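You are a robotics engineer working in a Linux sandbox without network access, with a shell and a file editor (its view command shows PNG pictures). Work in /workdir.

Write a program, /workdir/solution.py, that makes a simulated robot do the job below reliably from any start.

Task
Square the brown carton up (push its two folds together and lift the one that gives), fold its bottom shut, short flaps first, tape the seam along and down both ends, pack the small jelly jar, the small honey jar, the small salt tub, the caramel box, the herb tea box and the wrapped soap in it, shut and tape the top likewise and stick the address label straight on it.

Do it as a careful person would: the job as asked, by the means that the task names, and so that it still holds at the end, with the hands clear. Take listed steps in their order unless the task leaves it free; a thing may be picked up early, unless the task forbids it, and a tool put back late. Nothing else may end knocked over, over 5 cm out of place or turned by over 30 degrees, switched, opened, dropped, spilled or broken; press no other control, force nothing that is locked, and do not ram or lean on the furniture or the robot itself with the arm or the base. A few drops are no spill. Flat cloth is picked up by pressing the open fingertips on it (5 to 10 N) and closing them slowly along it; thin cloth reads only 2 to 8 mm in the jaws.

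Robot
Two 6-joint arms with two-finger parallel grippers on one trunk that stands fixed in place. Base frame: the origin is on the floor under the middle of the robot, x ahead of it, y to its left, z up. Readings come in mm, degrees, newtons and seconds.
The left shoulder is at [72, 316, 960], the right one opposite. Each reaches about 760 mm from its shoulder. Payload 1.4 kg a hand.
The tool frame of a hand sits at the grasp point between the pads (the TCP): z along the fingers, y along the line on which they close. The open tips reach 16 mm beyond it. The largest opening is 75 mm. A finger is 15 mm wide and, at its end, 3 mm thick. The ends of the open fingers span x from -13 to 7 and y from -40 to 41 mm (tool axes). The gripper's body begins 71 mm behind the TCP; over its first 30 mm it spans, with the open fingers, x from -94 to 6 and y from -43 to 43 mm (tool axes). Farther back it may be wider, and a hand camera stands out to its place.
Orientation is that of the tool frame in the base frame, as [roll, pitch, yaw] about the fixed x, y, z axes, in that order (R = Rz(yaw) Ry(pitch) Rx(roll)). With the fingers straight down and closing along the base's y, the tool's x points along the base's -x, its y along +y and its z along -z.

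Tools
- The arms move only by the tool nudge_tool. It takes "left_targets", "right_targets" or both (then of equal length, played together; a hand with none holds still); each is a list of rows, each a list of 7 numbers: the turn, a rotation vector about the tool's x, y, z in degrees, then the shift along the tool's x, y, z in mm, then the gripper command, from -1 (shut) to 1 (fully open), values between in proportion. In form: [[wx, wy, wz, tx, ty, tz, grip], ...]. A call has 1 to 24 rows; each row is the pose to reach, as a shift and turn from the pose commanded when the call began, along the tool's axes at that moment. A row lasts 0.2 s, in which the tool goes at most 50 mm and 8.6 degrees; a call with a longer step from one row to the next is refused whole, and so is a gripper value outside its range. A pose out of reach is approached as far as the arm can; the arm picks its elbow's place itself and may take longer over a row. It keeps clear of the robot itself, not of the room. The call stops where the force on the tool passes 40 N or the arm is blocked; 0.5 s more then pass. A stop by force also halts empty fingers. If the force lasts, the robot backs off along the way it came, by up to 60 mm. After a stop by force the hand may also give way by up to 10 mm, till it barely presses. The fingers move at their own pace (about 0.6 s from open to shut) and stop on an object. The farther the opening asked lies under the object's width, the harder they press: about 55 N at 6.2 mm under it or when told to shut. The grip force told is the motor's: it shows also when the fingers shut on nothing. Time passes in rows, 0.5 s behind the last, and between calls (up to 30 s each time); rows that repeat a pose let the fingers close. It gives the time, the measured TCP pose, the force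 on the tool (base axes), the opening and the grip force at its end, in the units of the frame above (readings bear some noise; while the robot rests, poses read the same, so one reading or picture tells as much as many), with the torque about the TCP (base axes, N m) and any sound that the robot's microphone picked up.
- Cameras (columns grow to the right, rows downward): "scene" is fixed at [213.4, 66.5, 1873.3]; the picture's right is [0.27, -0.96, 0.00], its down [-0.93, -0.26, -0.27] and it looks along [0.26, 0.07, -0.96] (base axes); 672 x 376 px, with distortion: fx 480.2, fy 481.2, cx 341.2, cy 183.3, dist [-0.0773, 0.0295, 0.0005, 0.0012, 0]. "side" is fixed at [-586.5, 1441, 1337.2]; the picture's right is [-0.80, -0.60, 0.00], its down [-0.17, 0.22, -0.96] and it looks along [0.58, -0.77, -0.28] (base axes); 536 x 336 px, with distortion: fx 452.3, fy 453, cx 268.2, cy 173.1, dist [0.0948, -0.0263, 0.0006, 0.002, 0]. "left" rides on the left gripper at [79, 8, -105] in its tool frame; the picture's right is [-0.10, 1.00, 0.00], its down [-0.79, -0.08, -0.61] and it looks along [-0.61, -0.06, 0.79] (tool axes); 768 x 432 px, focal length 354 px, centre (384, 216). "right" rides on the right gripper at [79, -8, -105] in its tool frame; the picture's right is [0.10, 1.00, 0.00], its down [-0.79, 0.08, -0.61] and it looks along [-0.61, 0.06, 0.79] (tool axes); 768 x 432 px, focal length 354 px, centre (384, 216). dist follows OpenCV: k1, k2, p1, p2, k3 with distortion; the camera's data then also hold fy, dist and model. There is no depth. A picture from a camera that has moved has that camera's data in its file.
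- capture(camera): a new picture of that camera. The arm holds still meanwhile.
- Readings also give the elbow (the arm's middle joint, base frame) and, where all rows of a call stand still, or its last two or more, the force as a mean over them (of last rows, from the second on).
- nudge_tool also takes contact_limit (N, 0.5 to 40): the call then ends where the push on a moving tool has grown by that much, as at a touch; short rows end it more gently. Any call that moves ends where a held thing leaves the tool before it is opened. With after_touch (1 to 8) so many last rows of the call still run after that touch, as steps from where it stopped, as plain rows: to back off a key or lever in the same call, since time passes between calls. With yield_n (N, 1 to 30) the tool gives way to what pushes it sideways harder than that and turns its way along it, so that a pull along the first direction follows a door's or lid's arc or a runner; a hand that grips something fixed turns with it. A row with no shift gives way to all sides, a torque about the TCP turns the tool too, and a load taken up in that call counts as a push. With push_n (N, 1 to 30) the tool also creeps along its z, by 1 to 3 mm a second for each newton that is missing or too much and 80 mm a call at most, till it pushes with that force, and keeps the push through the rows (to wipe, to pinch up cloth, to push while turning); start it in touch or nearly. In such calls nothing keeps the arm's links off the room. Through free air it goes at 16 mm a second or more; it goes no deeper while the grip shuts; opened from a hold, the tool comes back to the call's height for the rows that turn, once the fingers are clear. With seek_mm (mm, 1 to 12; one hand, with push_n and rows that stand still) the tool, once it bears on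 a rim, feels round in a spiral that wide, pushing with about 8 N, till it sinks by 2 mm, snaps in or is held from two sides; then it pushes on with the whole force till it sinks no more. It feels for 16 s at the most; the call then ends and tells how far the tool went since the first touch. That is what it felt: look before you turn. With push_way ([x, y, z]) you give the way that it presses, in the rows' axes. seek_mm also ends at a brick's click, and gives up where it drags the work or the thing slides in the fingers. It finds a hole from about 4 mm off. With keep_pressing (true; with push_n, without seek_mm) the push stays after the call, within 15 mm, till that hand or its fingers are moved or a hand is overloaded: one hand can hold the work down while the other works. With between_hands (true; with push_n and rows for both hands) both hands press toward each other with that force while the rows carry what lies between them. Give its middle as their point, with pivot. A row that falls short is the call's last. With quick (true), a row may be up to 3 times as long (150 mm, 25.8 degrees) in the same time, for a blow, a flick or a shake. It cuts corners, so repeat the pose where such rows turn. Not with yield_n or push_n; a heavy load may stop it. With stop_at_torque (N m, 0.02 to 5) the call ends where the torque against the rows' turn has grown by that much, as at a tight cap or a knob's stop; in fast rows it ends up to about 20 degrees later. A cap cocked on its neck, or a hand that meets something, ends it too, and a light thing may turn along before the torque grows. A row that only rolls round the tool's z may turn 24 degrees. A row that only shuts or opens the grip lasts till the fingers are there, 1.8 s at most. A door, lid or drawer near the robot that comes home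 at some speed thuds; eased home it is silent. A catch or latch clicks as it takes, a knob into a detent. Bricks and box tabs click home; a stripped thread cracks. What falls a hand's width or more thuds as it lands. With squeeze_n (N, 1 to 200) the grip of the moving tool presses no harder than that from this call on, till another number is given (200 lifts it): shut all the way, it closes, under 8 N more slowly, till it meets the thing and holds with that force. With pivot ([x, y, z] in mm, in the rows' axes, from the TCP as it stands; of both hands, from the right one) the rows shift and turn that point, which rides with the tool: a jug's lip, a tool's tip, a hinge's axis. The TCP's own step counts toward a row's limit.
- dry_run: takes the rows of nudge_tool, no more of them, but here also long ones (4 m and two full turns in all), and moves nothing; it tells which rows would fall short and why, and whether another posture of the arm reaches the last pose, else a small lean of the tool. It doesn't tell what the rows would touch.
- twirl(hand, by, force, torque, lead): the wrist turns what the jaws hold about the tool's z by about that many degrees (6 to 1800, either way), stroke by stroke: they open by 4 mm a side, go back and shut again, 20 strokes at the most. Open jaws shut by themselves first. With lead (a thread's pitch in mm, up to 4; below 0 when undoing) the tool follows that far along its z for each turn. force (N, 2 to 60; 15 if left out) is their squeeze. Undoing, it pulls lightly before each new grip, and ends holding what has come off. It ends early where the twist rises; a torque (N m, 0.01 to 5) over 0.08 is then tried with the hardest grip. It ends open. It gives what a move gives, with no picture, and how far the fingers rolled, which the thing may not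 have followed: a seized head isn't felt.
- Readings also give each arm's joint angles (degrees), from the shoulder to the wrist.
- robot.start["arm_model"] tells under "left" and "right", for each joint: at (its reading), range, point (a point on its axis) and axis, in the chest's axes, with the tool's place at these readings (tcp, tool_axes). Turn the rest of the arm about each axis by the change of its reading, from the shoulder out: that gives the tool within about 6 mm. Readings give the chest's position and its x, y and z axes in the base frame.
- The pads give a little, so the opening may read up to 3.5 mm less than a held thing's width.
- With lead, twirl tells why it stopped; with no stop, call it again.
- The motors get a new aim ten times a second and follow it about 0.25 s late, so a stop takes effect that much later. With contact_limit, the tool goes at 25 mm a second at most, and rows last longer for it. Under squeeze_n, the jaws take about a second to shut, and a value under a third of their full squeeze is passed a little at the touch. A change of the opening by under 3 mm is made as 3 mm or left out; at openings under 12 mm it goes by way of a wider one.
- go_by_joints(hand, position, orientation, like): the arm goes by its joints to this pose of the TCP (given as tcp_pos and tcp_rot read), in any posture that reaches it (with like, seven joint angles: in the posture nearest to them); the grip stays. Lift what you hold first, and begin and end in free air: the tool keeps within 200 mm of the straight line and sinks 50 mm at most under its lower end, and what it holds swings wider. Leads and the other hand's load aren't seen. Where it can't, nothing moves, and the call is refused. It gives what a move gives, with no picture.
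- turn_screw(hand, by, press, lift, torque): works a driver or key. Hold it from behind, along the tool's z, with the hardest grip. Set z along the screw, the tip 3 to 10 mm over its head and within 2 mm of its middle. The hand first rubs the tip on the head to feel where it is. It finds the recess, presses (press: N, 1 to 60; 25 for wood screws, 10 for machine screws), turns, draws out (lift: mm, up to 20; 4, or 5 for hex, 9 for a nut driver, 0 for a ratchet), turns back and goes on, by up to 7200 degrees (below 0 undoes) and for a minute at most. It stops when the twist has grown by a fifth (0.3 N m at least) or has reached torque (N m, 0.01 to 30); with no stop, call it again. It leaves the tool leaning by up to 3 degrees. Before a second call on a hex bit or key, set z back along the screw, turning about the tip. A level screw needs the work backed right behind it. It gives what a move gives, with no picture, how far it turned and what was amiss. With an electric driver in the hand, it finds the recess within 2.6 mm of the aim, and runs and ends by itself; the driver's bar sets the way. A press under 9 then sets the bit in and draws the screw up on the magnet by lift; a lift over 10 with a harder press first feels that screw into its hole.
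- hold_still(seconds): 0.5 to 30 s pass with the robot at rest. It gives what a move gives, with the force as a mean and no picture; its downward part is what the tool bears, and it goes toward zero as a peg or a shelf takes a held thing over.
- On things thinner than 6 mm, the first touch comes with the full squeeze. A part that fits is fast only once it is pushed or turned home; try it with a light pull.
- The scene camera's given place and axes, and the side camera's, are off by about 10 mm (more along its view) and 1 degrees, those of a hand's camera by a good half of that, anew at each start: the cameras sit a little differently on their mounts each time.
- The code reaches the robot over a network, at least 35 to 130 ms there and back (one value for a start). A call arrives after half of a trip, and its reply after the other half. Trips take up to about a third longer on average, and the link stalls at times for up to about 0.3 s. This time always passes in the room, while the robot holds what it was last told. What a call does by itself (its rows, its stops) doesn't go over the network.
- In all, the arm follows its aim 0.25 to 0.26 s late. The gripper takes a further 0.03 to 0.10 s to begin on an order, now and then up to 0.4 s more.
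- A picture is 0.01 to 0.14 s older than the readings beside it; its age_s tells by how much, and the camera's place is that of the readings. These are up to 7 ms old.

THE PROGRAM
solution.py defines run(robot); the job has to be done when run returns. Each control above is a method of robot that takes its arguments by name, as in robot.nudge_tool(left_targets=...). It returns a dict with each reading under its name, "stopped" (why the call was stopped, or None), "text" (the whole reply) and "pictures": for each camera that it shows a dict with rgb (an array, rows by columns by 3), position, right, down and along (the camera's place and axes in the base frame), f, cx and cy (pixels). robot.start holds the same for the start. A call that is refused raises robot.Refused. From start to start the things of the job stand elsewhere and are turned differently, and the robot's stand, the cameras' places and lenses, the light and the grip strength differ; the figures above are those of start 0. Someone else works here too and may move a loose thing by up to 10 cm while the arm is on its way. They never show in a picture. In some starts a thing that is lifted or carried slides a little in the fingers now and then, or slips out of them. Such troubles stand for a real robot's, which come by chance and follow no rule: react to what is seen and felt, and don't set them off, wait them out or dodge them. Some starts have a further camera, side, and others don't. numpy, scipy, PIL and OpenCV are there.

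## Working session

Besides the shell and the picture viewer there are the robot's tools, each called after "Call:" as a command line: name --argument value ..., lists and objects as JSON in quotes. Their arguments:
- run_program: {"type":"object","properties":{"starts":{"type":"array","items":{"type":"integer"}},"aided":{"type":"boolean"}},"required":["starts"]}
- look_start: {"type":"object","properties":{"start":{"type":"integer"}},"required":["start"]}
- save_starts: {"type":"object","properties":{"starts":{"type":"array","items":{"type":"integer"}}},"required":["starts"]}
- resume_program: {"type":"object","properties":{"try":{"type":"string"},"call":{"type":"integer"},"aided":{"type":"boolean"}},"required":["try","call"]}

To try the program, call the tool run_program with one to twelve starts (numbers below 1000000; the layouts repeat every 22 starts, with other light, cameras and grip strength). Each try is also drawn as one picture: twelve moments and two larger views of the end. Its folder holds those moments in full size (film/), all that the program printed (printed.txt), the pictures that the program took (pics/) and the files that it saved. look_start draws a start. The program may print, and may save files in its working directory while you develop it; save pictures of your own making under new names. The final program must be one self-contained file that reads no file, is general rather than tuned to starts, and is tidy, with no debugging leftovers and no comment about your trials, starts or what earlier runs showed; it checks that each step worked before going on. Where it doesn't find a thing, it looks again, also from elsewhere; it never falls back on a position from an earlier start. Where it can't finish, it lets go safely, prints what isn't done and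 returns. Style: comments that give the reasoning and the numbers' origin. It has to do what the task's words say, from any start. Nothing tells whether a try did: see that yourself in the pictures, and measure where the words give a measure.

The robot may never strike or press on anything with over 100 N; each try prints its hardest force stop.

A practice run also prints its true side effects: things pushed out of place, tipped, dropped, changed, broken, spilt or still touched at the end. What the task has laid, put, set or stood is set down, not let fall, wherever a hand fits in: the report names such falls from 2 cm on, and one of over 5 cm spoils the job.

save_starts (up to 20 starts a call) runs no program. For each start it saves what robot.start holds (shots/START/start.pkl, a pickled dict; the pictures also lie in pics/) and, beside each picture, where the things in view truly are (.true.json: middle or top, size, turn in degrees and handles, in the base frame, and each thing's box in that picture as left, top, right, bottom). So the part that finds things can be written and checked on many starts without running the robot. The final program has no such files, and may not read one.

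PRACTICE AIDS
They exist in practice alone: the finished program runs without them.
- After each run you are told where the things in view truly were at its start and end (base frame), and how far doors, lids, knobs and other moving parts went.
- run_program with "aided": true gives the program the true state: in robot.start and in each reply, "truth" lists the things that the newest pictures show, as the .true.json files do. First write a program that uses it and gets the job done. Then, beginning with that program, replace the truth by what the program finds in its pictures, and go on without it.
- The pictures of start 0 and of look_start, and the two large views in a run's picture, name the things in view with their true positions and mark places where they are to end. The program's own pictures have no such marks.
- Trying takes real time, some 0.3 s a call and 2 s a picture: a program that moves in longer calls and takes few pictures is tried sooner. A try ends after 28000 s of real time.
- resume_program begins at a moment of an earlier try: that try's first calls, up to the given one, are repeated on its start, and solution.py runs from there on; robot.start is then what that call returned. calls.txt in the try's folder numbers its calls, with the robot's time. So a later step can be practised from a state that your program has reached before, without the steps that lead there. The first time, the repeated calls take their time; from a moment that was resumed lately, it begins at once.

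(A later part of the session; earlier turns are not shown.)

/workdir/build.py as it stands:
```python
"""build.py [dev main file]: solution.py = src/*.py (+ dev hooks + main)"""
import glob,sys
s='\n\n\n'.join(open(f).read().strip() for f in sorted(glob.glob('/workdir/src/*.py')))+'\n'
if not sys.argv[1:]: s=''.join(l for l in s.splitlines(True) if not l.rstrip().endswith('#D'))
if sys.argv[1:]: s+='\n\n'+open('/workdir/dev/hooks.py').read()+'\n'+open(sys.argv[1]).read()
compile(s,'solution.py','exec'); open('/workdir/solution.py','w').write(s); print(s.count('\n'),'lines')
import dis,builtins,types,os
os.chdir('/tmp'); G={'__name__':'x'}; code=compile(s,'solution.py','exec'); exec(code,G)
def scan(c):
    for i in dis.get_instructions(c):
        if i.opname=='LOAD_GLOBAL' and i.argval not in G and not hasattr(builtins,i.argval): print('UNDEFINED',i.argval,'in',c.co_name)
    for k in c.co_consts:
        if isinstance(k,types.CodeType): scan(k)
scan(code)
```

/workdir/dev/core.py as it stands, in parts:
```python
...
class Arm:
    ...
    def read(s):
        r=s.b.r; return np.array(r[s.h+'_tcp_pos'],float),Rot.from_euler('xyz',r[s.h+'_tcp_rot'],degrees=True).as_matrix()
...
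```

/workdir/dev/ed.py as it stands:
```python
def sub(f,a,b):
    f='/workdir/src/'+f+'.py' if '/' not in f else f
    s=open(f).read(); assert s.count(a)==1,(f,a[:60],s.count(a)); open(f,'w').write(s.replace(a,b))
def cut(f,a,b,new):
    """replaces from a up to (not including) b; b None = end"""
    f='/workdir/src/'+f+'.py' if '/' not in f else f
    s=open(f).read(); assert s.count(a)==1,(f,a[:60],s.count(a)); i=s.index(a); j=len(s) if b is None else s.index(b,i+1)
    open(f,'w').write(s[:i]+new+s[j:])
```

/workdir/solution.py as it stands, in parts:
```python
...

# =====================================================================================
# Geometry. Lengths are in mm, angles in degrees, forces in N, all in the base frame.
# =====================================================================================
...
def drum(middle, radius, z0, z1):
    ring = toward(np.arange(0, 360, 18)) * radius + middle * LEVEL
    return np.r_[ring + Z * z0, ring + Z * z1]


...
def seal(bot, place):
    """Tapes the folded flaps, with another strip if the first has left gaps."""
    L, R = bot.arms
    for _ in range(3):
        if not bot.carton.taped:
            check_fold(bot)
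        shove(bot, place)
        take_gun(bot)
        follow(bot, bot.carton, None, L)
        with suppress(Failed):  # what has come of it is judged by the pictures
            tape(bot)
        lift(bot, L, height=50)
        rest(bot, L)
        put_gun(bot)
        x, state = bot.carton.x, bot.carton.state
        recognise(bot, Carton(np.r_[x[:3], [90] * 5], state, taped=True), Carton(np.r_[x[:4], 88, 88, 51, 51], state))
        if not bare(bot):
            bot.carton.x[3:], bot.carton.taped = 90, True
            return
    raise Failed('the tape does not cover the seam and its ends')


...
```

```bash
cd /workdir && grep -n "drum" src/*.py dev/hooks.py dev/m.py; grep -n "count" src/c_see.py; python3 - <<'E'
import ast
s=open('/workdir/solution.py').read(); t=ast.parse(s)
for f in ast.walk(t):
    if isinstance(f,ast.FunctionDef) and f.name=='fit': print(ast.get_source_segment(s,f))
E
cat dev/ed.py
```

```text
src/a_geom.py:113:def drum(middle, radius, z0, z1):
132:        Each group gives the mean agreement over all sightings of its points; the worst group counts most.
140:                total, count = (a.sum(1) for a in sightings(views, colour, world))
141:                score[some] *= (total if wanted else count - total) / (count + 0.3 * len(points))
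176:                count = min(int(norm(edge) / 5 + 0.6), 200)
177:                if count:
178:                    t = (np.arange(count) + 0.5) / count
181:                    rows.append(np.c_[np.full((count, 2), (first + i, first + j)),
183:                                      pixels[i] + t[:, None] * edge, np.tile(normal, (count, 1))])
233:        counts = np.zeros((len(things), 2))
240:            for thing, P, dP, count in zip(things, points, slopes, counts):
259:                count += ((drop > 0.2) & (abs(offset) < 2)).sum(), len(rows)
268:    for thing, (found, tried) in zip(things, counts):
283:    count, labels = cv2.connectedComponents(dark.astype(np.uint8))
286:        finger = np.bincount(labels[260:300, x0:x1].ravel(), minlength=count + 1)[1:].argmax() + 1
def fit(views, things, others=(), reaches=(12, 8, 5, 3, 3), calibrate=False, spread=None):
    """Gauss-Newton fit of the things' poses, with the edges searched ever nearer (px)."""
    cameras = {v.arm: v.error for v in views} if calibrate else {}
    errors = list(cameras.values())
    shakes = [np.zeros(6) for _ in views]
    for t in things:
        t.x = np.array(t.x, float)
    unknown = errors + [t.x for t in things] + shakes
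    sigma = np.concatenate([arm.spread if arm else SCENE_SPREAD for arm in cameras]
                           + [t.spread if spread is None else spread for t in things] + [SHAKE] * len(views))
    first = dict(zip(map(id, unknown), np.cumsum([0] + [len(u) for u in unknown])))
    prior = np.concatenate([arm.usual if arm else np.zeros(6) for arm in cameras] + unknown[len(errors):])

    def columns(u):
        return slice(first[id(u)], first[id(u)] + len(u))

    for reach in reaches:
        H, g = np.diag(sigma ** -2.0), (prior - np.concatenate(unknown)) / sigma ** 2
        points = [np.concatenate(t.parts(t.x)) for t in things]
        slopes = [np.stack([(np.concatenate(t.parts(t.x + 0.1 * d)) - P) / 0.1 for d in np.eye(len(t.x))], -1)
                  for t, P in zip(things, points)]
        counts = np.zeros((len(things), 2))
        for view, shake in zip(views, shakes):
            eye, axes = view.pose(view.error)
            view.eye, view.axes = eye + shake[:3], rv(shake[3:]) @ axes
            if calibrate:
                moved = [view.pose(view.error + 0.01 * d) for d in np.eye(len(view.error))]
                sway = np.array([np.r_[e - eye, rotvec(a @ axes.T)] for e, a in moved]).T / 0.01
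            for thing, P, dP, count in zip(things, points, slopes, counts):
                rows, hidden = outline(view, thing, others)
                if len(rows) < 3:
                    continue
                zoom = view.K[0, 0] / norm(thing.p - view.eye)  # px per mm
                offset, drop = find_edges(view.map(thing.colour), hidden, rows, max(3, reach * min(1, 1.5 * zoom)))
                i, j, t = rows[:, 0].astype(int), rows[:, 1].astype(int), rows[:, 2:3]
                sight = P[i] * (1 - t) + P[j] * t - view.eye
                n = rows[:, 5:]
                pull = np.c_[n, -(n * rows[:, 3:5]).sum(1)] @ view.K @ view.axes.T / (sight @ view.axes[:, 2:])
                J = np.zeros((len(rows), len(prior)))
                J[:, columns(thing.x)] = np.einsum('ni,nik->nk', pull, dP[i] * (1 - t[..., None]) + dP[j] * t[..., None])
                J[:, columns(shake)] = -np.c_[pull, np.radians(np.cross(sight, pull))]
                if calibrate:
                    J[:, columns(view.error)] = J[:, columns(shake)] @ sway
                scale = max(1.0, reach / 3)
                weight = ramp(drop, 0.15, 0.45) / (scale ** 2 + offset ** 2)
                H += J.T @ (J * weight[:, None])
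                g += J.T @ (weight * offset)
                count += ((drop > 0.2) & (abs(offset) < 2)).sum(), len(rows)
        step = np.linalg.solve(H, g)
        for u in unknown:
            u += step[columns(u)]
    for arm in filter(None, cameras):
        arm.recalibrate()
    for view in views:
        view.eye, view.axes = view.pose(view.error)
    doubt = np.sqrt(np.diag(np.linalg.inv(H)))
    for thing, (found, tried) in zip(things, counts):
        thing.found, thing.support, thing.doubt = int(found), found / max(tried, 1), doubt[columns(thing.x)]
def sub(f,a,b):
    f='/workdir/src/'+f+'.py' if '/' not in f else f
    s=open(f).read(); assert s.count(a)==1,(f,a[:60],s.count(a)); open(f,'w').write(s.replace(a,b))
def cut(f,a,b,new):
    """replaces from a up to (not including) b; b None = end"""
    f='/workdir/src/'+f+'.py' if '/' not in f else f
    s=open(f).read(); assert s.count(a)==1,(f,a[:60],s.count(a)); i=s.index(a); j=len(s) if b is None else s.index(b,i+1)
    open(f,'w').write(s[:i]+new+s[j:])
```

```bash
cd /workdir && python3 - <<'E'
exec(open('dev/ed.py').read())
cut('a_geom','def drum(','# =====================================================================================\n# The arms.','')
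sub('i_tape','''with another strip if the first has left gaps."""
    L, R = bot.arms
''','''with another strip if the first has left gaps."""
    L = bot.left
''')
E
python3 build.py && diff final_123.py solution.py; cp solution.py final_124.py; cp -r src src_124
```

```text
2980 lines
113,117d112
< def drum(middle, radius, z0, z1):
<     ring = toward(np.arange(0, 360, 18)) * radius + middle * LEVEL
<     return np.r_[ring + Z * z0, ring + Z * z1]
< 
< 
2603c2598
<     L, R = bot.arms
---
>     L = bot.left
```

Call:
run_program --starts '[145,146,147,148,149,150,151,152,153,163,4328,98765]' --aided false

```text
start 145: the program ran to its end; ended at 1056 s after 806 calls; force stops 0; side effects: none; picture: runs/124_start145/film.png
truly, at the start (base frame, mm): brown carton middle [458.0, 78.0, 722.0], turned -99.0 degrees; small jelly jar middle [520.0, 467.0, 751.0], turned 168.0 degrees; brown carton inside top [414.0, 84.0, 798.0], turned -99.0 degrees; small honey jar middle [360.0, 385.0, 751.0], turned 32.0 degrees; small salt tub middle [430.0, 295.0, 750.0], turned -96.0 degrees; caramel box middle [397.0, -253.0, 750.0], turned -8.0 degrees; herb tea box middle [379.0, -349.0, 752.0], turned -65.0 degrees; wrapped soap middle [381.0, -507.0, 737.0], turned -6.0 degrees; address label middle [585.0, 334.0, 795.0], turned -88.0 degrees; brown carton left bottom flap middle [380.0, 125.0, 728.0], turned to 0.0 degrees (shut 90.0, open 0.0); brown carton back bottom flap middle [348.0, -57.0, 731.0], turned to 0.0 degrees (shut 90.0, open 0.0); brown carton front bottom flap middle [371.0, 91.0, 722.0], turned to 0.0 degrees (shut 90.0, open 0.0); brown carton left wall middle [464.0, 112.0, 728.0], turned to 2.0 degrees (shut 90.0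, open 0.0); brown carton back wall middle [436.0, -71.0, 731.0], turned to 178.0 degrees (shut 90.0, open 0.0); brown carton left top flap middle [548.0, 100.0, 728.0], turned to 0.0 degrees (shut 90.0, open 0.0); brown carton back top flap middle [524.0, -84.0, 731.0], turned to 0.0 degrees (shut 90.0, open 0.0)
truly, at the end (base frame, mm): brown carton middle [447.0, -117.0, 772.0], turned 148.0 degrees; small jelly jar middle [573.0, -59.0, 758.0], turned -66.0 degrees; brown carton inside top [488.0, -52.0, 728.0], turned 148.0 degrees; small honey jar middle [457.0, 14.0, 758.0], turned -70.0 degrees; small salt tub middle [519.0, -15.0, 753.0], turned 164.0 degrees; caramel box middle [410.0, -53.0, 757.0], turned 57.0 degrees; herb tea box middle [528.0, -117.0, 759.0], turned -35.0 degrees; wrapped soap middle [474.0, -71.0, 740.0], turned -32.0 degrees; address label middle [504.0, -22.0, 825.0], turned -123.0 degrees; brown carton front top flap middle [468.0, -84.0, 823.0], turned to 90.3 degrees (shut 90.0, open 0.0); brown carton right top flap middle [425.0, -11.0, 819.0], turned to 90.0 degrees (shut 90.0, open 0.0); brown carton right wall middle [393.0, 9.0, 772.0], turned to 88.7 degrees (shut 90.0, open 0.0); brown carton left top flap middle [549.0, -91.0, 819.0], turned to 90.0 degrees (shut 90.0, open 0.0); brown carton front bottom flap middle [468.0, -84.0, 722.0], turned to 90.0 degrees (shut 90.0, open 0.0); red tape gun middle [586.0, -352.0, 749.0], turned 51.0 degrees; label feeder middle [611.0, 336.0, 757.0], turned -88.0 degrees
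truly, parts that move: brown carton left bottom flap turns from 90 (shut) to 0 (open) degrees: 0 at the start, -3.9 to 120.6 on the way, 89.7 at the end; brown carton back bottom flap turns from 90 (shut) to 0 (open) degrees: 0 at the start, -0.2 to 90.3 on the way, 90 at the end; brown carton front bottom flap turns from 90 (shut) to 0 (open) degrees: 0 at the start, 0 to 90.3 on the way, 90 at the end; brown carton left wall turns from 90 (shut) to 0 (open) degrees: 2 at the start, 2 to 135 on the way, 88.7 at the end; brown carton back wall turns from 90 (shut) to 0 (open) degrees: 178 at the start, 45 to 178 on the way, 91.3 at the end; brown carton left top flap turns from 90 (shut) to 0 (open) degrees: 0 at the start, 0 to 103.4 on the way, 90 at the end; brown carton back top flap turns from 90 (shut) to 0 (open) degrees: 0 at the start, -2 to 90.3 on the way, 90.3 at the end; brown carton right bottom flap turns from 90 (shut) to 0 (open) degrees: -0 at the start, -0 to 118.7 on the way, 89.7 at the end

start 146: the program ran to its end; ended at 1133 s after 871 calls; force stops 0; side effects: none; picture: runs/124_start146/film.png
truly, at the start (base frame, mm): brown carton middle [459.0, 228.0, 722.0], turned -63.0 degrees; small jelly jar middle [320.0, 163.0, 751.0], turned -97.0 degrees; brown carton inside top [419.0, 208.0, 798.0], turned -63.0 degrees; small honey jar middle [337.0, 466.0, 751.0], turned -79.0 degrees; small salt tub middle [395.0, 702.0, 750.0], turned -75.0 degrees; caramel box middle [318.0, 17.0, 750.0], turned -112.0 degrees; herb tea box middle [345.0, -109.0, 752.0], turned 135.0 degrees; wrapped soap middle [372.0, -259.0, 737.0], turned 83.0 degrees; address label middle [450.0, 529.0, 795.0], turned -74.0 degrees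; brown carton left wall middle [443.0, 259.0, 728.0], turned to 2.0 degrees (shut 90.0, open 0.0); brown carton left bottom flap middle [368.0, 221.0, 728.0], turned to 0.0 degrees (shut 90.0, open 0.0); brown carton back bottom flap middle [447.0, 54.0, 731.0], turned to 0.0 degrees (shut 90.0, open 0.0); label feeder middle [475.0, 537.0, 757.0], turned -74.0 degrees; brown carton left top flap middle [519.0, 297.0, 728.0], turned to 0.0 degrees (shut 90.0, open 0.0); brown carton front bottom flap middle [380.0, 188.0, 722.0], turned to 0.0 degrees (shut 90.0, open 0.0); brown carton right bottom flap middle [466.0, 25.0, 724.0], turned to -0.0 degrees (shut 90.0, open 0.0)
truly, at the end (base frame, mm): brown carton middle [411.0, -81.0, 772.0], turned 150.0 degrees; small jelly jar middle [530.0, -17.0, 758.0], turned 122.0 degrees; brown carton inside top [449.0, -14.0, 728.0], turned 150.0 degrees; small honey jar middle [411.0, 54.0, 758.0], turned -161.0 degrees; small salt tub middle [474.0, 28.0, 753.0], turned 154.0 degrees; caramel box middle [371.0, -11.0, 757.0], turned -119.0 degrees; herb tea box middle [488.0, -80.0, 759.0], turned 149.0 degrees; wrapped soap middle [434.0, -38.0, 740.0], turned -30.0 degrees; address label middle [461.0, 16.0, 825.0], turned -119.0 degrees; brown carton front top flap middle [430.0, -48.0, 823.0], turned to 90.3 degrees (shut 90.0, open 0.0); brown carton right wall middle [351.0, 42.0, 772.0], turned to 88.6 degrees (shut 90.0, open 0.0); brown carton right top flap middle [385.0, 24.0, 819.0], turned to 90.0 degrees (shut 90.0, open 0.0); label feeder middle [476.0, 537.0, 757.0], turned -74.0 degrees; brown carton back top flap middle [466.0, 21.0, 823.0], turned to 90.3 degrees (shut 90.0, open 0.0); brown carton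 left top flap middle [511.0, -51.0, 819.0], turned to 90.0 degrees (shut 90.0, open 0.0); red tape gun middle [560.0, -230.0, 749.0], turned 51.0 degrees
truly, parts that move: brown carton left wall turns from 90 (shut) to 0 (open) degrees: 2 at the start, 2 to 135 on the way, 88.6 at the end; brown carton left bottom flap turns from 90 (shut) to 0 (open) degrees: 0 at the start, -4.8 to 121.3 on the way, 89.7 at the end; brown carton back bottom flap turns from 90 (shut) to 0 (open) degrees: 0 at the start, -1.7 to 90.3 on the way, 90 at the end; brown carton left top flap turns from 90 (shut) to 0 (open) degrees: 0 at the start, 0 to 104.1 on the way, 90 at the end; brown carton front bottom flap turns from 90 (shut) to 0 (open) degrees: 0 at the start, -1.5 to 90.3 on the way, 90 at the end; brown carton right bottom flap turns from 90 (shut) to 0 (open) degrees: -0 at the start, -0 to 118.6 on the way, 89.7 at the end; brown carton front top flap turns from 90 (shut) to 0 (open) degrees: 0 at the start, -2.8 to 90.3 on the way, 90.3 at the end; brown carton back wall turns from 90 (shut) to 0 (open) degrees: 178 at the start, 45 to 178 on the way, 91.4 at the end

start 147: the program ran to its end; ended at 1121 s after 831 calls; force stops 0; side effects: none; picture: runs/124_start147/film.png
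truly, at the start (base frame, mm): brown carton middle [514.0, 193.0, 722.0], turned -101.0 degrees; small jelly jar middle [414.0, 375.0, 751.0], turned 143.0 degrees; brown carton inside top [470.0, 201.0, 798.0], turned -101.0 degrees; small honey jar middle [425.0, 481.0, 751.0], turned 60.0 degrees; small salt tub middle [606.0, 549.0, 750.0], turned -17.0 degrees; caramel box middle [449.0, -266.0, 750.0], turned 98.0 degrees; herb tea box middle [405.0, -102.0, 752.0], turned -83.0 degrees; wrapped soap middle [424.0, -353.0, 737.0], turned 176.0 degrees; address label middle [705.0, 432.0, 795.0], turned -123.0 degrees; red tape gun middle [640.0, -270.0, 749.0], turned 45.0 degrees
truly, at the end (base frame, mm): brown carton middle [460.0, -119.0, 772.0], turned 146.0 degrees; small jelly jar middle [588.0, -68.0, 758.0], turned 128.0 degrees; brown carton inside top [503.0, -56.0, 728.0], turned 146.0 degrees; small honey jar middle [474.0, 23.0, 758.0], turned -33.0 degrees; small salt tub middle [531.0, -16.0, 753.0], turned -111.0 degrees; caramel box middle [428.0, -47.0, 757.0], turned 61.0 degrees; herb tea box middle [536.0, -130.0, 759.0], turned -35.0 degrees; wrapped soap middle [490.0, -81.0, 740.0], turned 145.0 degrees; address label middle [525.0, -31.0, 825.0], turned -125.0 degrees; brown carton front top flap middle [481.0, -88.0, 823.0], turned to 90.3 degrees (shut 90.0, open 0.0); brown carton right top flap middle [441.0, -13.0, 819.0], turned to 90.0 degrees (shut 90.0, open 0.0); brown carton right wall middle [409.0, 8.0, 772.0], turned to 89.2 degrees (shut 90.0, open 0.0); brown carton left top flap middle [563.0, -97.0, 819.0], turned to 90.0 degrees (shut 90.0, open 0.0); brown carton front bottom flap middle [481.0, -88.0, 722.0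], turned to 90.0 degrees (shut 90.0, open 0.0); brown carton back top flap middle [523.0, -22.0, 823.0], turned to 90.3 degrees (shut 90.0, open 0.0)
truly, parts that move: brown carton left bottom flap turns from 90 (shut) to 0 (open) degrees: 0 at the start, -4.5 to 103.2 on the way, 89.7 at the end; brown carton front bottom flap turns from 90 (shut) to 0 (open) degrees: 0 at the start, -0.7 to 90.3 on the way, 90 at the end; brown carton left wall turns from 90 (shut) to 0 (open) degrees: 2 at the start, 2 to 135 on the way, 89.2 at the end; brown carton back bottom flap turns from 90 (shut) to 0 (open) degrees: 0 at the start, -1.4 to 90.3 on the way, 90 at the end; brown carton right bottom flap turns from 90 (shut) to 0 (open) degrees: -0 at the start, -0 to 121.7 on the way, 89.7 at the end; brown carton left top flap turns from 90 (shut) to 0 (open) degrees: 0 at the start, 0 to 103.2 on the way, 90 at the end; brown carton right wall turns from 90 (shut) to 0 (open) degrees: 2 at the start, 2 to 135 on the way, 89.2 at the end; brown carton back wall turns from 90 (shut) to 0 (open) degrees: 178 at the start, 45 to 178 on the way, 90.8 at the end

start 148: the program ran to its end; ended at 1594 s after 1232 calls; force stops 1, the hardest at 40 N; side effects: none; picture: runs/124_start148/film.png
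truly, at the start (base frame, mm): brown carton middle [555.0, 119.0, 722.0], turned -107.0 degrees; small jelly jar middle [539.0, 518.0, 751.0], turned -166.0 degrees; brown carton inside top [512.0, 132.0, 798.0], turned -107.0 degrees; small honey jar middle [384.0, 335.0, 751.0], turned -179.0 degrees; small salt tub middle [412.0, 531.0, 750.0], turned 56.0 degrees; caramel box middle [450.0, -200.0, 750.0], turned -94.0 degrees; herb tea box middle [382.0, -212.0, 752.0], turned 163.0 degrees; wrapped soap middle [409.0, -370.0, 737.0], turned -78.0 degrees; address label middle [605.0, 385.0, 795.0], turned -90.0 degrees; brown carton right bottom flap middle [420.0, -34.0, 724.0], turned to -0.0 degrees (shut 90.0, open 0.0); brown carton back bottom flap middle [426.0, 1.0, 731.0], turned to 0.0 degrees (shut 90.0, open 0.0); brown carton left bottom flap middle [484.0, 177.0, 728.0], turned to 0.0 degrees (shut 90.0, open 0.0); brown carton front bottom flap middle [470.0, 145.0, 722.0], turned to 0.0 degrees (shut 90.0, open 0.0); brown carton back wall middle [511.0, -25.0, 731.0], turned to 178.0 degrees (shut 90.0, open 0.0); brown carton left wall middle [565.0, 152.0, 728.0], turned to 2.0 degrees (shut 90.0, open 0.0); brown carton back top flap middle [596.0, -51.0, 731.0], turned to 0.0 degrees (shut 90.0, open 0.0)
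truly, at the end (base frame, mm): brown carton middle [462.0, -112.0, 772.0], turned 149.0 degrees; small jelly jar middle [587.0, -45.0, 758.0], turned -64.0 degrees; brown carton inside top [502.0, -46.0, 728.0], turned 149.0 degrees; small honey jar middle [470.0, 25.0, 758.0], turned 168.0 degrees; small salt tub middle [529.0, -6.0, 753.0], turned -42.0 degrees; caramel box middle [425.0, -42.0, 757.0], turned -117.0 degrees; herb tea box middle [546.0, -118.0, 759.0], turned 142.0 degrees; wrapped soap middle [494.0, -73.0, 740.0], turned -32.0 degrees; address label middle [527.0, -19.0, 825.0], turned -121.0 degrees; brown carton front top flap middle [482.0, -79.0, 823.0], turned to 90.3 degrees (shut 90.0, open 0.0); brown carton right top flap middle [439.0, -7.0, 819.0], turned to 90.0 degrees (shut 90.0, open 0.0); brown carton right wall middle [407.0, 13.0, 772.0], turned to 89.8 degrees (shut 90.0, open 0.0); brown carton front bottom flap middle [482.0, -79.0, 722.0], turned to 90.0 degrees (shut 90.0, open 0.0); brown carton left top flap middle [565.0, -84.0, 819.0], turned to 90.0 degrees (shut 90.0, open 0.0)
truly, parts that move: brown carton right bottom flap turns from 90 (shut) to 0 (open) degrees: -0 at the start, -0 to 121.1 on the way, 89.7 at the end; brown carton back bottom flap turns from 90 (shut) to 0 (open) degrees: 0 at the start, 0 to 90.3 on the way, 90 at the end; brown carton left bottom flap turns from 90 (shut) to 0 (open) degrees: 0 at the start, -3.6 to 116.3 on the way, 89.7 at the end; brown carton front bottom flap turns from 90 (shut) to 0 (open) degrees: 0 at the start, -5.8 to 90.3 on the way, 90 at the end; brown carton back wall turns from 90 (shut) to 0 (open) degrees: 178 at the start, 45.3 to 178 on the way, 90.2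 at the end; brown carton left wall turns from 90 (shut) to 0 (open) degrees: 2 at the start, 2 to 134.7 on the way, 89.8 at the end; brown carton back top flap turns from 90 (shut) to 0 (open) degrees: 0 at the start, -17.6 to 90.3 on the way, 90.2 at the end; brown carton right wall turns from 90 (shut) to 0 (open) degrees: 2 at the start, 2 to 134.7 on the way, 89.8 at the end

start 149: the program ran to its end; ended at 973 s after 755 calls; force stops 0; side effects: none; picture: runs/124_start149/film.png
truly, at the start (base frame, mm): brown carton middle [485.0, 75.0, 722.0], turned -90.0 degrees; small jelly jar middle [433.0, 266.0, 751.0], turned -35.0 degrees; brown carton inside top [440.0, 75.0, 798.0], turned -90.0 degrees; small honey jar middle [507.0, 452.0, 751.0], turned -70.0 degrees; small salt tub middle [341.0, 399.0, 750.0], turned 109.0 degrees; caramel box middle [333.0, -496.0, 750.0], turned 93.0 degrees; herb tea box middle [327.0, -334.0, 752.0], turned -88.0 degrees; wrapped soap middle [347.0, -421.0, 737.0], turned 63.0 degrees; address label middle [555.0, 335.0, 795.0], turned -90.0 degrees; brown carton back bottom flap middle [396.0, -75.0, 731.0], turned to 0.0 degrees (shut 90.0, open 0.0); brown carton back wall middle [485.0, -75.0, 731.0], turned to 178.0 degrees (shut 90.0, open 0.0); brown carton front bottom flap middle [396.0, 75.0, 722.0], turned to 0.0 degrees (shut 90.0, open 0.0); brown carton left bottom flap middle [400.0, 110.0, 728.0], turned to 0.0 degrees (shut 90.0, open 0.0); brown carton left wall middle [485.0, 110.0, 728.0], turned to 2.0 degrees (shut 90.0, open 0.0); brown carton back top flap middle [574.0, -75.0, 731.0], turned to 0.0 degrees (shut 90.0, open 0.0); brown carton front top flap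 middle [574.0, 75.0, 722.0], turned to 0.0 degrees (shut 90.0, open 0.0)
truly, at the end (base frame, mm): brown carton middle [459.0, -115.0, 772.0], turned 146.0 degrees; small jelly jar middle [586.0, -54.0, 758.0], turned 89.0 degrees; brown carton inside top [502.0, -51.0, 728.0], turned 146.0 degrees; small honey jar middle [474.0, 26.0, 758.0], turned -91.0 degrees; small salt tub middle [529.0, -17.0, 753.0], turned -7.0 degrees; caramel box middle [426.0, -46.0, 757.0], turned -123.0 degrees; herb tea box middle [539.0, -122.0, 759.0], turned -40.0 degrees; address label middle [523.0, -26.0, 825.0], turned -125.0 degrees; brown carton front top flap middle [481.0, -83.0, 823.0], turned to 90.3 degrees (shut 90.0, open 0.0); brown carton right top flap middle [440.0, -9.0, 819.0], turned to 90.0 degrees (shut 90.0, open 0.0); label feeder middle [581.0, 335.0, 757.0], turned -90.0 degrees; brown carton right wall middle [408.0, 12.0, 772.0], turned to 88.7 degrees (shut 90.0, open 0.0); brown carton left top flap middle [562.0, -92.0, 819.0], turned to 90.0 degrees (shut 90.0, open 0.0); brown carton front bottom flap middle [481.0, -83.0, 722.0], turned to 90.0 degrees (shut 90.0, open 0.0); red tape gun middle [595.0, -340.0, 749.0], turned 46.0 degrees
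truly, parts that move: brown carton back bottom flap turns from 90 (shut) to 0 (open) degrees: 0 at the start, -0.3 to 90.3 on the way, 90 at the end; brown carton back wall turns from 90 (shut) to 0 (open) degrees: 178 at the start, 45 to 178 on the way, 91.3 at the end; brown carton front bottom flap turns from 90 (shut) to 0 (open) degrees: 0 at the start, -0.8 to 90.3 on the way, 90 at the end; brown carton left bottom flap turns from 90 (shut) to 0 (open) degrees: 0 at the start, -3.9 to 124.5 on the way, 89.7 at the end; brown carton left wall turns from 90 (shut) to 0 (open) degrees: 2 at the start, 2 to 135 on the way, 88.7 at the end; brown carton back top flap turns from 90 (shut) to 0 (open) degrees: 0 at the start, -2.9 to 90.3 on the way, 90.3 at the end; brown carton front top flap turns from 90 (shut) to 0 (open) degrees: 0 at the start, -1.8 to 90.3 on the way, 90.3 at the end; brown carton right bottom flap turns from 90 (shut) to 0 (open) degrees: -0 at the start, -0 to 121 on the way, 89.7 at the end

start 150: the program ran to its end; ended at 1096 s after 794 calls; force stops 0; side effects: none; picture: runs/124_start150/film.png
truly, at the start (base frame, mm): brown carton middle [401.0, -1.0, 722.0], turned -63.0 degrees; small jelly jar middle [445.0, 200.0, 751.0], turned -51.0 degrees; brown carton inside top [361.0, -22.0, 798.0], turned -63.0 degrees; small honey jar middle [308.0, 252.0, 751.0], turned -37.0 degrees; small salt tub middle [325.0, 332.0, 750.0], turned -88.0 degrees; caramel box middle [330.0, -249.0, 750.0], turned -175.0 degrees; herb tea box middle [310.0, -385.0, 752.0], turned -171.0 degrees; wrapped soap middle [309.0, -497.0, 737.0], turned 147.0 degrees; address label middle [524.0, 322.0, 795.0], turned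 -61.0 degrees; brown carton left wall middle [385.0, 30.0, 728.0], turned to 2.0 degrees (shut 90.0, open 0.0); brown carton left bottom flap middle [309.0, -9.0, 728.0], turned to 0.0 degrees (shut 90.0, open 0.0); brown carton back bottom flap middle [391.0, -175.0, 731.0], turned to 0.0 degrees (shut 90.0, open 0.0); brown carton left top flap middle [460.0, 69.0, 728.0], turned to 0.0 degrees (shut 90.0, open 0.0); brown carton front bottom flap middle [322.0, -42.0, 722.0], turned to 0.0 degrees (shut 90.0, open 0.0); brown carton front top flap middle [480.0, 39.0, 722.0], turned to 0.0 degrees (shut 90.0, open 0.0); brown carton back wall middle [470.0, -134.0, 731.0], turned to 178.0 degrees (shut 90.0, open 0.0)
truly, at the end (base frame, mm): brown carton middle [441.0, -194.0, 772.0], turned 140.0 degrees; small jelly jar middle [581.0, -149.0, 758.0], turned 152.0 degrees; brown carton inside top [490.0, -135.0, 728.0], turned 140.0 degrees; small honey jar middle [469.0, -61.0, 758.0], turned -65.0 degrees; small salt tub middle [522.0, -98.0, 753.0], turned 169.0 degrees; caramel box middle [418.0, -122.0, 757.0], turned -128.0 degrees; herb tea box middle [519.0, -210.0, 759.0], turned -130.0 degrees; wrapped soap middle [471.0, -161.0, 740.0], turned 139.0 degrees; address label middle [507.0, -108.0, 825.0], turned -131.0 degrees; brown carton front top flap middle [465.0, -165.0, 823.0], turned to 90.3 degrees (shut 90.0, open 0.0); brown carton right top flap middle [432.0, -86.0, 819.0], turned to 90.0 degrees (shut 90.0, open 0.0); brown carton left top flap middle [545.0, -182.0, 819.0], turned to 90.0 degrees (shut 90.0, open 0.0); brown carton right wall middle [402.0, -62.0, 772.0], turned to 88.6 degrees (shut 90.0, open 0.0); label feeder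 middle [547.0, 335.0, 757.0], turned -61.0 degrees; brown carton front bottom flap middle [465.0, -165.0, 722.0], turned to 90.0 degrees (shut 90.0, open 0.0); brown carton back top flap middle [512.0, -103.0, 823.0], turned to 90.3 degrees (shut 90.0, open 0.0)
truly, parts that move: brown carton left wall turns from 90 (shut) to 0 (open) degrees: 2 at the start, 2 to 135 on the way, 88.6 at the end; brown carton left bottom flap turns from 90 (shut) to 0 (open) degrees: 0 at the start, -4.3 to 126 on the way, 89.7 at the end; brown carton back bottom flap turns from 90 (shut) to 0 (open) degrees: 0 at the start, -1.4 to 90.3 on the way, 90 at the end; brown carton left top flap turns from 90 (shut) to 0 (open) degrees: 0 at the start, 0 to 103.6 on the way, 90 at the end; brown carton front bottom flap turns from 90 (shut) to 0 (open) degrees: 0 at the start, 0 to 90.3 on the way, 90 at the end; brown carton front top flap turns from 90 (shut) to 0 (open) degrees: 0 at the start, -1.8 to 90.3 on the way, 90.3 at the end; brown carton back wall turns from 90 (shut) to 0 (open) degrees: 178 at the start, 45 to 178 on the way, 91.4 at the end; brown carton right bottom flap turns from 90 (shut) to 0 (open) degrees: -0 at the start, -0 to 120.9 on the way, 89.7 at the end

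start 151: the program ran to its end; ended at 1088 s after 795 calls; force stops 0; side effects: none; picture: runs/124_start151/film.png
truly, at the start (base frame, mm): brown carton middle [435.0, 75.0, 722.0], turned -90.0 degrees; small jelly jar middle [362.0, 387.0, 751.0], turned 56.0 degrees; brown carton inside top [390.0, 75.0, 798.0], turned -90.0 degrees; small honey jar middle [395.0, 480.0, 751.0], turned 140.0 degrees; small salt tub middle [480.0, 237.0, 750.0], turned -178.0 degrees; caramel box middle [290.0, -399.0, 750.0], turned 2.0 degrees; herb tea box middle [350.0, -337.0, 752.0], turned -87.0 degrees; wrapped soap middle [277.0, -161.0, 737.0], turned -93.0 degrees; address label middle [505.0, 335.0, 795.0], turned -90.0 degrees; brown carton back bottom flap middle [346.0, -75.0, 731.0], turned to 0.0 degrees (shut 90.0, open 0.0); brown carton left bottom flap middle [350.0, 110.0, 728.0], turned to 0.0 degrees (shut 90.0, open 0.0); brown carton left wall middle [435.0, 110.0, 728.0], turned to 2.0 degrees (shut 90.0, open 0.0); brown carton front bottom flap middle [346.0, 75.0, 722.0], turned to 0.0 degrees (shut 90.0, open 0.0); brown carton back wall middle [435.0, -75.0, 731.0], turned to 178.0 degrees (shut 90.0, open 0.0); label feeder middle [531.0, 335.0, 757.0], turned -90.0 degrees; brown carton left top flap middle [520.0, 110.0, 728.0], turned to 0.0 degrees (shut 90.0, open 0.0)
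truly, at the end (base frame, mm): brown carton middle [456.0, -124.0, 772.0], turned 148.0 degrees; small jelly jar middle [586.0, -61.0, 758.0], turned -96.0 degrees; brown carton inside top [498.0, -59.0, 728.0], turned 148.0 degrees; small honey jar middle [463.0, 12.0, 758.0], turned 48.0 degrees; small salt tub middle [527.0, -21.0, 753.0], turned 161.0 degrees; caramel box middle [421.0, -57.0, 757.0], turned 58.0 degrees; herb tea box middle [538.0, -125.0, 759.0], turned -38.0 degrees; wrapped soap middle [482.0, -82.0, 740.0], turned -33.0 degrees; address label middle [517.0, -29.0, 825.0], turned -120.0 degrees; brown carton front top flap middle [477.0, -91.0, 823.0], turned to 90.3 degrees (shut 90.0, open 0.0); label feeder middle [531.0, 335.0, 757.0], turned -90.0 degrees; red tape gun middle [548.0, -343.0, 749.0], turned 46.0 degrees; brown carton right top flap middle [435.0, -18.0, 819.0], turned to 90.0 degrees (shut 90.0, open 0.0); brown carton right wall middle [402.0, 2.0, 772.0], turned to 88.9 degrees (shut 90.0, open 0.0); brown carton left top flap middle [558.0, -98.0, 819.0], turned to 90.0 degrees (shut 90.0, open 0.0); brown carton front bottom flap middle [477.0, -91.0, 722.0], turned to 90.0 degrees (shut 90.0, open 0.0)
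truly, parts that move: brown carton back bottom flap turns from 90 (shut) to 0 (open) degrees: 0 at the start, -1.3 to 90.3 on the way, 90 at the end; brown carton left bottom flap turns from 90 (shut) to 0 (open) degrees: 0 at the start, -2.4 to 113 on the way, 89.7 at the end; brown carton left wall turns from 90 (shut) to 0 (open) degrees: 2 at the start, 2 to 135 on the way, 88.9 at the end; brown carton front bottom flap turns from 90 (shut) to 0 (open) degrees: 0 at the start, -0.2 to 90.3 on the way, 90 at the end; brown carton back wall turns from 90 (shut) to 0 (open) degrees: 178 at the start, 45 to 178 on the way, 91.1 at the end; brown carton left top flap turns from 90 (shut) to 0 (open) degrees: 0 at the start, 0 to 104.1 on the way, 90 at the end; brown carton right bottom flap turns from 90 (shut) to 0 (open) degrees: -0 at the start, -0 to 116.5 on the way, 89.7 at the end; brown carton right wall turns from 90 (shut) to 0 (open) degrees: 2 at the start, 2 to 135 on the way, 88.9 at the end

start 152: the program ran to its end; ended at 1033 s after 783 calls; force stops 0; side effects: none; picture: runs/124_start152/film.png
truly, at the start (base frame, mm): brown carton middle [563.0, 107.0, 722.0], turned -90.0 degrees; small jelly jar middle [356.0, 400.0, 751.0], turned -65.0 degrees; brown carton inside top [518.0, 106.0, 798.0], turned -90.0 degrees; small honey jar middle [409.0, 287.0, 751.0], turned 95.0 degrees; small salt tub middle [439.0, 444.0, 750.0], turned 81.0 degrees; caramel box middle [404.0, -231.0, 750.0], turned 114.0 degrees; herb tea box middle [364.0, -42.0, 752.0], turned 25.0 degrees; wrapped soap middle [388.0, -375.0, 737.0], turned 30.0 degrees; address label middle [553.0, 422.0, 795.0], turned -73.0 degrees;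 brown carton back bottom flap middle [475.0, -44.0, 731.0], turned to 0.0 degrees (shut 90.0, open 0.0); brown carton right bottom flap middle [480.0, -79.0, 724.0], turned to -0.0 degrees (shut 90.0, open 0.0); brown carton back wall middle [564.0, -43.0, 731.0], turned to 178.0 degrees (shut 90.0, open 0.0); brown carton front bottom flap middle [474.0, 106.0, 722.0], turned to 0.0 degrees (shut 90.0, open 0.0); brown carton left bottom flap middle [478.0, 141.0, 728.0], turned to 0.0 degrees (shut 90.0, open 0.0); brown carton left wall middle [563.0, 142.0, 728.0], turned to 2.0 degrees (shut 90.0, open 0.0); brown carton back top flap middle [653.0, -43.0, 731.0], turned to 0.0 degrees (shut 90.0, open 0.0)
truly, at the end (base frame, mm): brown carton middle [463.0, -120.0, 772.0], turned 149.0 degrees; small jelly jar middle [590.0, -60.0, 758.0], turned 64.0 degrees; brown carton inside top [503.0, -54.0, 728.0], turned 149.0 degrees; small honey jar middle [470.0, 17.0, 758.0], turned 96.0 degrees; small salt tub middle [530.0, -15.0, 753.0], turned -29.0 degrees; caramel box middle [430.0, -51.0, 757.0], turned 149.0 degrees; herb tea box middle [536.0, -118.0, 759.0], turned 58.0 degrees; wrapped soap middle [488.0, -79.0, 740.0], turned -33.0 degrees; address label middle [520.0, -24.0, 825.0], turned -121.0 degrees; brown carton front top flap middle [483.0, -87.0, 823.0], turned to 90.3 degrees (shut 90.0, open 0.0); brown carton right top flap middle [440.0, -14.0, 819.0], turned to 90.0 degrees (shut 90.0, open 0.0); label feeder middle [578.0, 430.0, 757.0], turned -73.0 degrees; brown carton right wall middle [407.0, 5.0, 772.0], turned to 88.7 degrees (shut 90.0, open 0.0); brown carton front bottom flap middle [483.0, -87.0, 722.0], turned to 90.0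 degrees (shut 90.0, open 0.0); brown carton left top flap middle [564.0, -92.0, 819.0], turned to 90.0 degrees (shut 90.0, open 0.0); brown carton back top flap middle [521.0, -20.0, 823.0], turned to 90.3 degrees (shut 90.0, open 0.0)
truly, parts that move: brown carton back bottom flap turns from 90 (shut) to 0 (open) degrees: 0 at the start, -1.5 to 90.3 on the way, 90 at the end; brown carton right bottom flap turns from 90 (shut) to 0 (open) degrees: -0 at the start, -0 to 114.4 on the way, 89.7 at the end; brown carton back wall turns from 90 (shut) to 0 (open) degrees: 178 at the start, 45 to 178 on the way, 91.3 at the end; brown carton front bottom flap turns from 90 (shut) to 0 (open) degrees: 0 at the start, -1.5 to 90.3 on the way, 90 at the end; brown carton left bottom flap turns from 90 (shut) to 0 (open) degrees: 0 at the start, -3.8 to 102.7 on the way, 89.7 at the end; brown carton left wall turns from 90 (shut) to 0 (open) degrees: 2 at the start, 2 to 135 on the way, 88.7 at the end; brown carton back top flap turns from 90 (shut) to 0 (open) degrees: 0 at the start, -1.6 to 90.3 on the way, 90.3 at the end; brown carton right wall turns from 90 (shut) to 0 (open) degrees: 2 at the start, 2 to 135 on the way, 88.7 at the end

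start 153: the program ran to its end; ended at 1038 s after 809 calls; force stops 1, the hardest at 40 N; side effects: none; picture: runs/124_start153/film.png
truly, at the start (base frame, mm): small jelly jar middle [390.0, 220.0, 751.0], turned 56.0 degrees; brown carton inside top [543.0, 230.0, 798.0], turned -123.0 degrees; small honey jar middle [477.0, 449.0, 751.0], turned -73.0 degrees; small salt tub middle [429.0, 598.0, 750.0], turned 85.0 degrees; caramel box middle [467.0, -246.0, 750.0], turned -179.0 degrees; herb tea box middle [449.0, -97.0, 752.0], turned -165.0 degrees; wrapped soap middle [432.0, -338.0, 737.0], turned 91.0 degrees; address label middle [676.0, 423.0, 795.0], turned -74.0 degrees; brown carton front bottom flap middle [505.0, 254.0, 722.0], turned to 0.0 degrees (shut 90.0, open 0.0); brown carton left bottom flap middle [528.0, 281.0, 728.0], turned to 0.0 degrees (shut 90.0, open 0.0); brown carton back bottom flap middle [424.0, 128.0, 731.0], turned to 0.0 degrees (shut 90.0, open 0.0); brown carton right bottom flap middle [409.0, 96.0, 724.0], turned to -0.0 degrees (shut 90.0, open 0.0); brown carton left wall middle [599.0, 235.0, 728.0], turned to 2.0 degrees (shut 90.0, open 0.0); brown carton back wall middle [499.0, 80.0, 731.0], turned to 178.0 degrees (shut 90.0, open 0.0); red tape gun middle [656.0, -286.0, 749.0], turned 52.0 degrees; brown carton left top flap middle [671.0, 189.0, 728.0], turned to 0.0 degrees (shut 90.0, open 0.0)
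truly, at the end (base frame, mm): brown carton middle [463.0, -121.0, 772.0], turned 150.0 degrees; small jelly jar middle [592.0, -58.0, 758.0], turned -71.0 degrees; brown carton inside top [501.0, -55.0, 728.0], turned 150.0 degrees; small honey jar middle [463.0, 19.0, 758.0], turned -85.0 degrees; small salt tub middle [528.0, -16.0, 753.0], turned -140.0 degrees; caramel box middle [424.0, -54.0, 757.0], turned -120.0 degrees; herb tea box middle [537.0, -123.0, 759.0], turned -121.0 degrees; wrapped soap middle [485.0, -80.0, 740.0], turned 148.0 degrees; address label middle [519.0, -24.0, 825.0], turned -120.0 degrees; brown carton front top flap middle [482.0, -88.0, 823.0], turned to 90.3 degrees (shut 90.0, open 0.0); brown carton right top flap middle [437.0, -18.0, 819.0], turned to 90.0 degrees (shut 90.0, open 0.0); brown carton right wall middle [404.0, 1.0, 772.0], turned to 89.9 degrees (shut 90.0, open 0.0); brown carton front bottom flap middle [482.0, -88.0, 722.0], turned to 90.0 degrees (shut 90.0, open 0.0); brown carton left top flap middle [565.0, -91.0, 819.0], turned to 90.0 degrees (shut 90.0, open 0.0)
truly, parts that move: brown carton front bottom flap turns from 90 (shut) to 0 (open) degrees: 0 at the start, -2.4 to 90.3 on the way, 90 at the end; brown carton left bottom flap turns from 90 (shut) to 0 (open) degrees: 0 at the start, -3.8 to 98 on the way, 89.7 at the end; brown carton back bottom flap turns from 90 (shut) to 0 (open) degrees: 0 at the start, -1.8 to 90.3 on the way, 90 at the end; brown carton right bottom flap turns from 90 (shut) to 0 (open) degrees: -0 at the start, -0 to 118.8 on the way, 89.7 at the end; brown carton left wall turns from 90 (shut) to 0 (open) degrees: 2 at the start, 2 to 135 on the way, 89.9 at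 the end; brown carton back wall turns from 90 (shut) to 0 (open) degrees: 178 at the start, 45 to 178 on the way, 90.1 at the end; brown carton left top flap turns from 90 (shut) to 0 (open) degrees: 0 at the start, 0 to 104.3 on the way, 90 at the end; brown carton right top flap turns from 90 (shut) to 0 (open) degrees: -0 at the start, -0.5 to 103.7 on the way, 90 at the end

start 163: the program ran to its end; ended at 1114 s after 846 calls; force stops 0; side effects: none; picture: runs/124_start163/film.png
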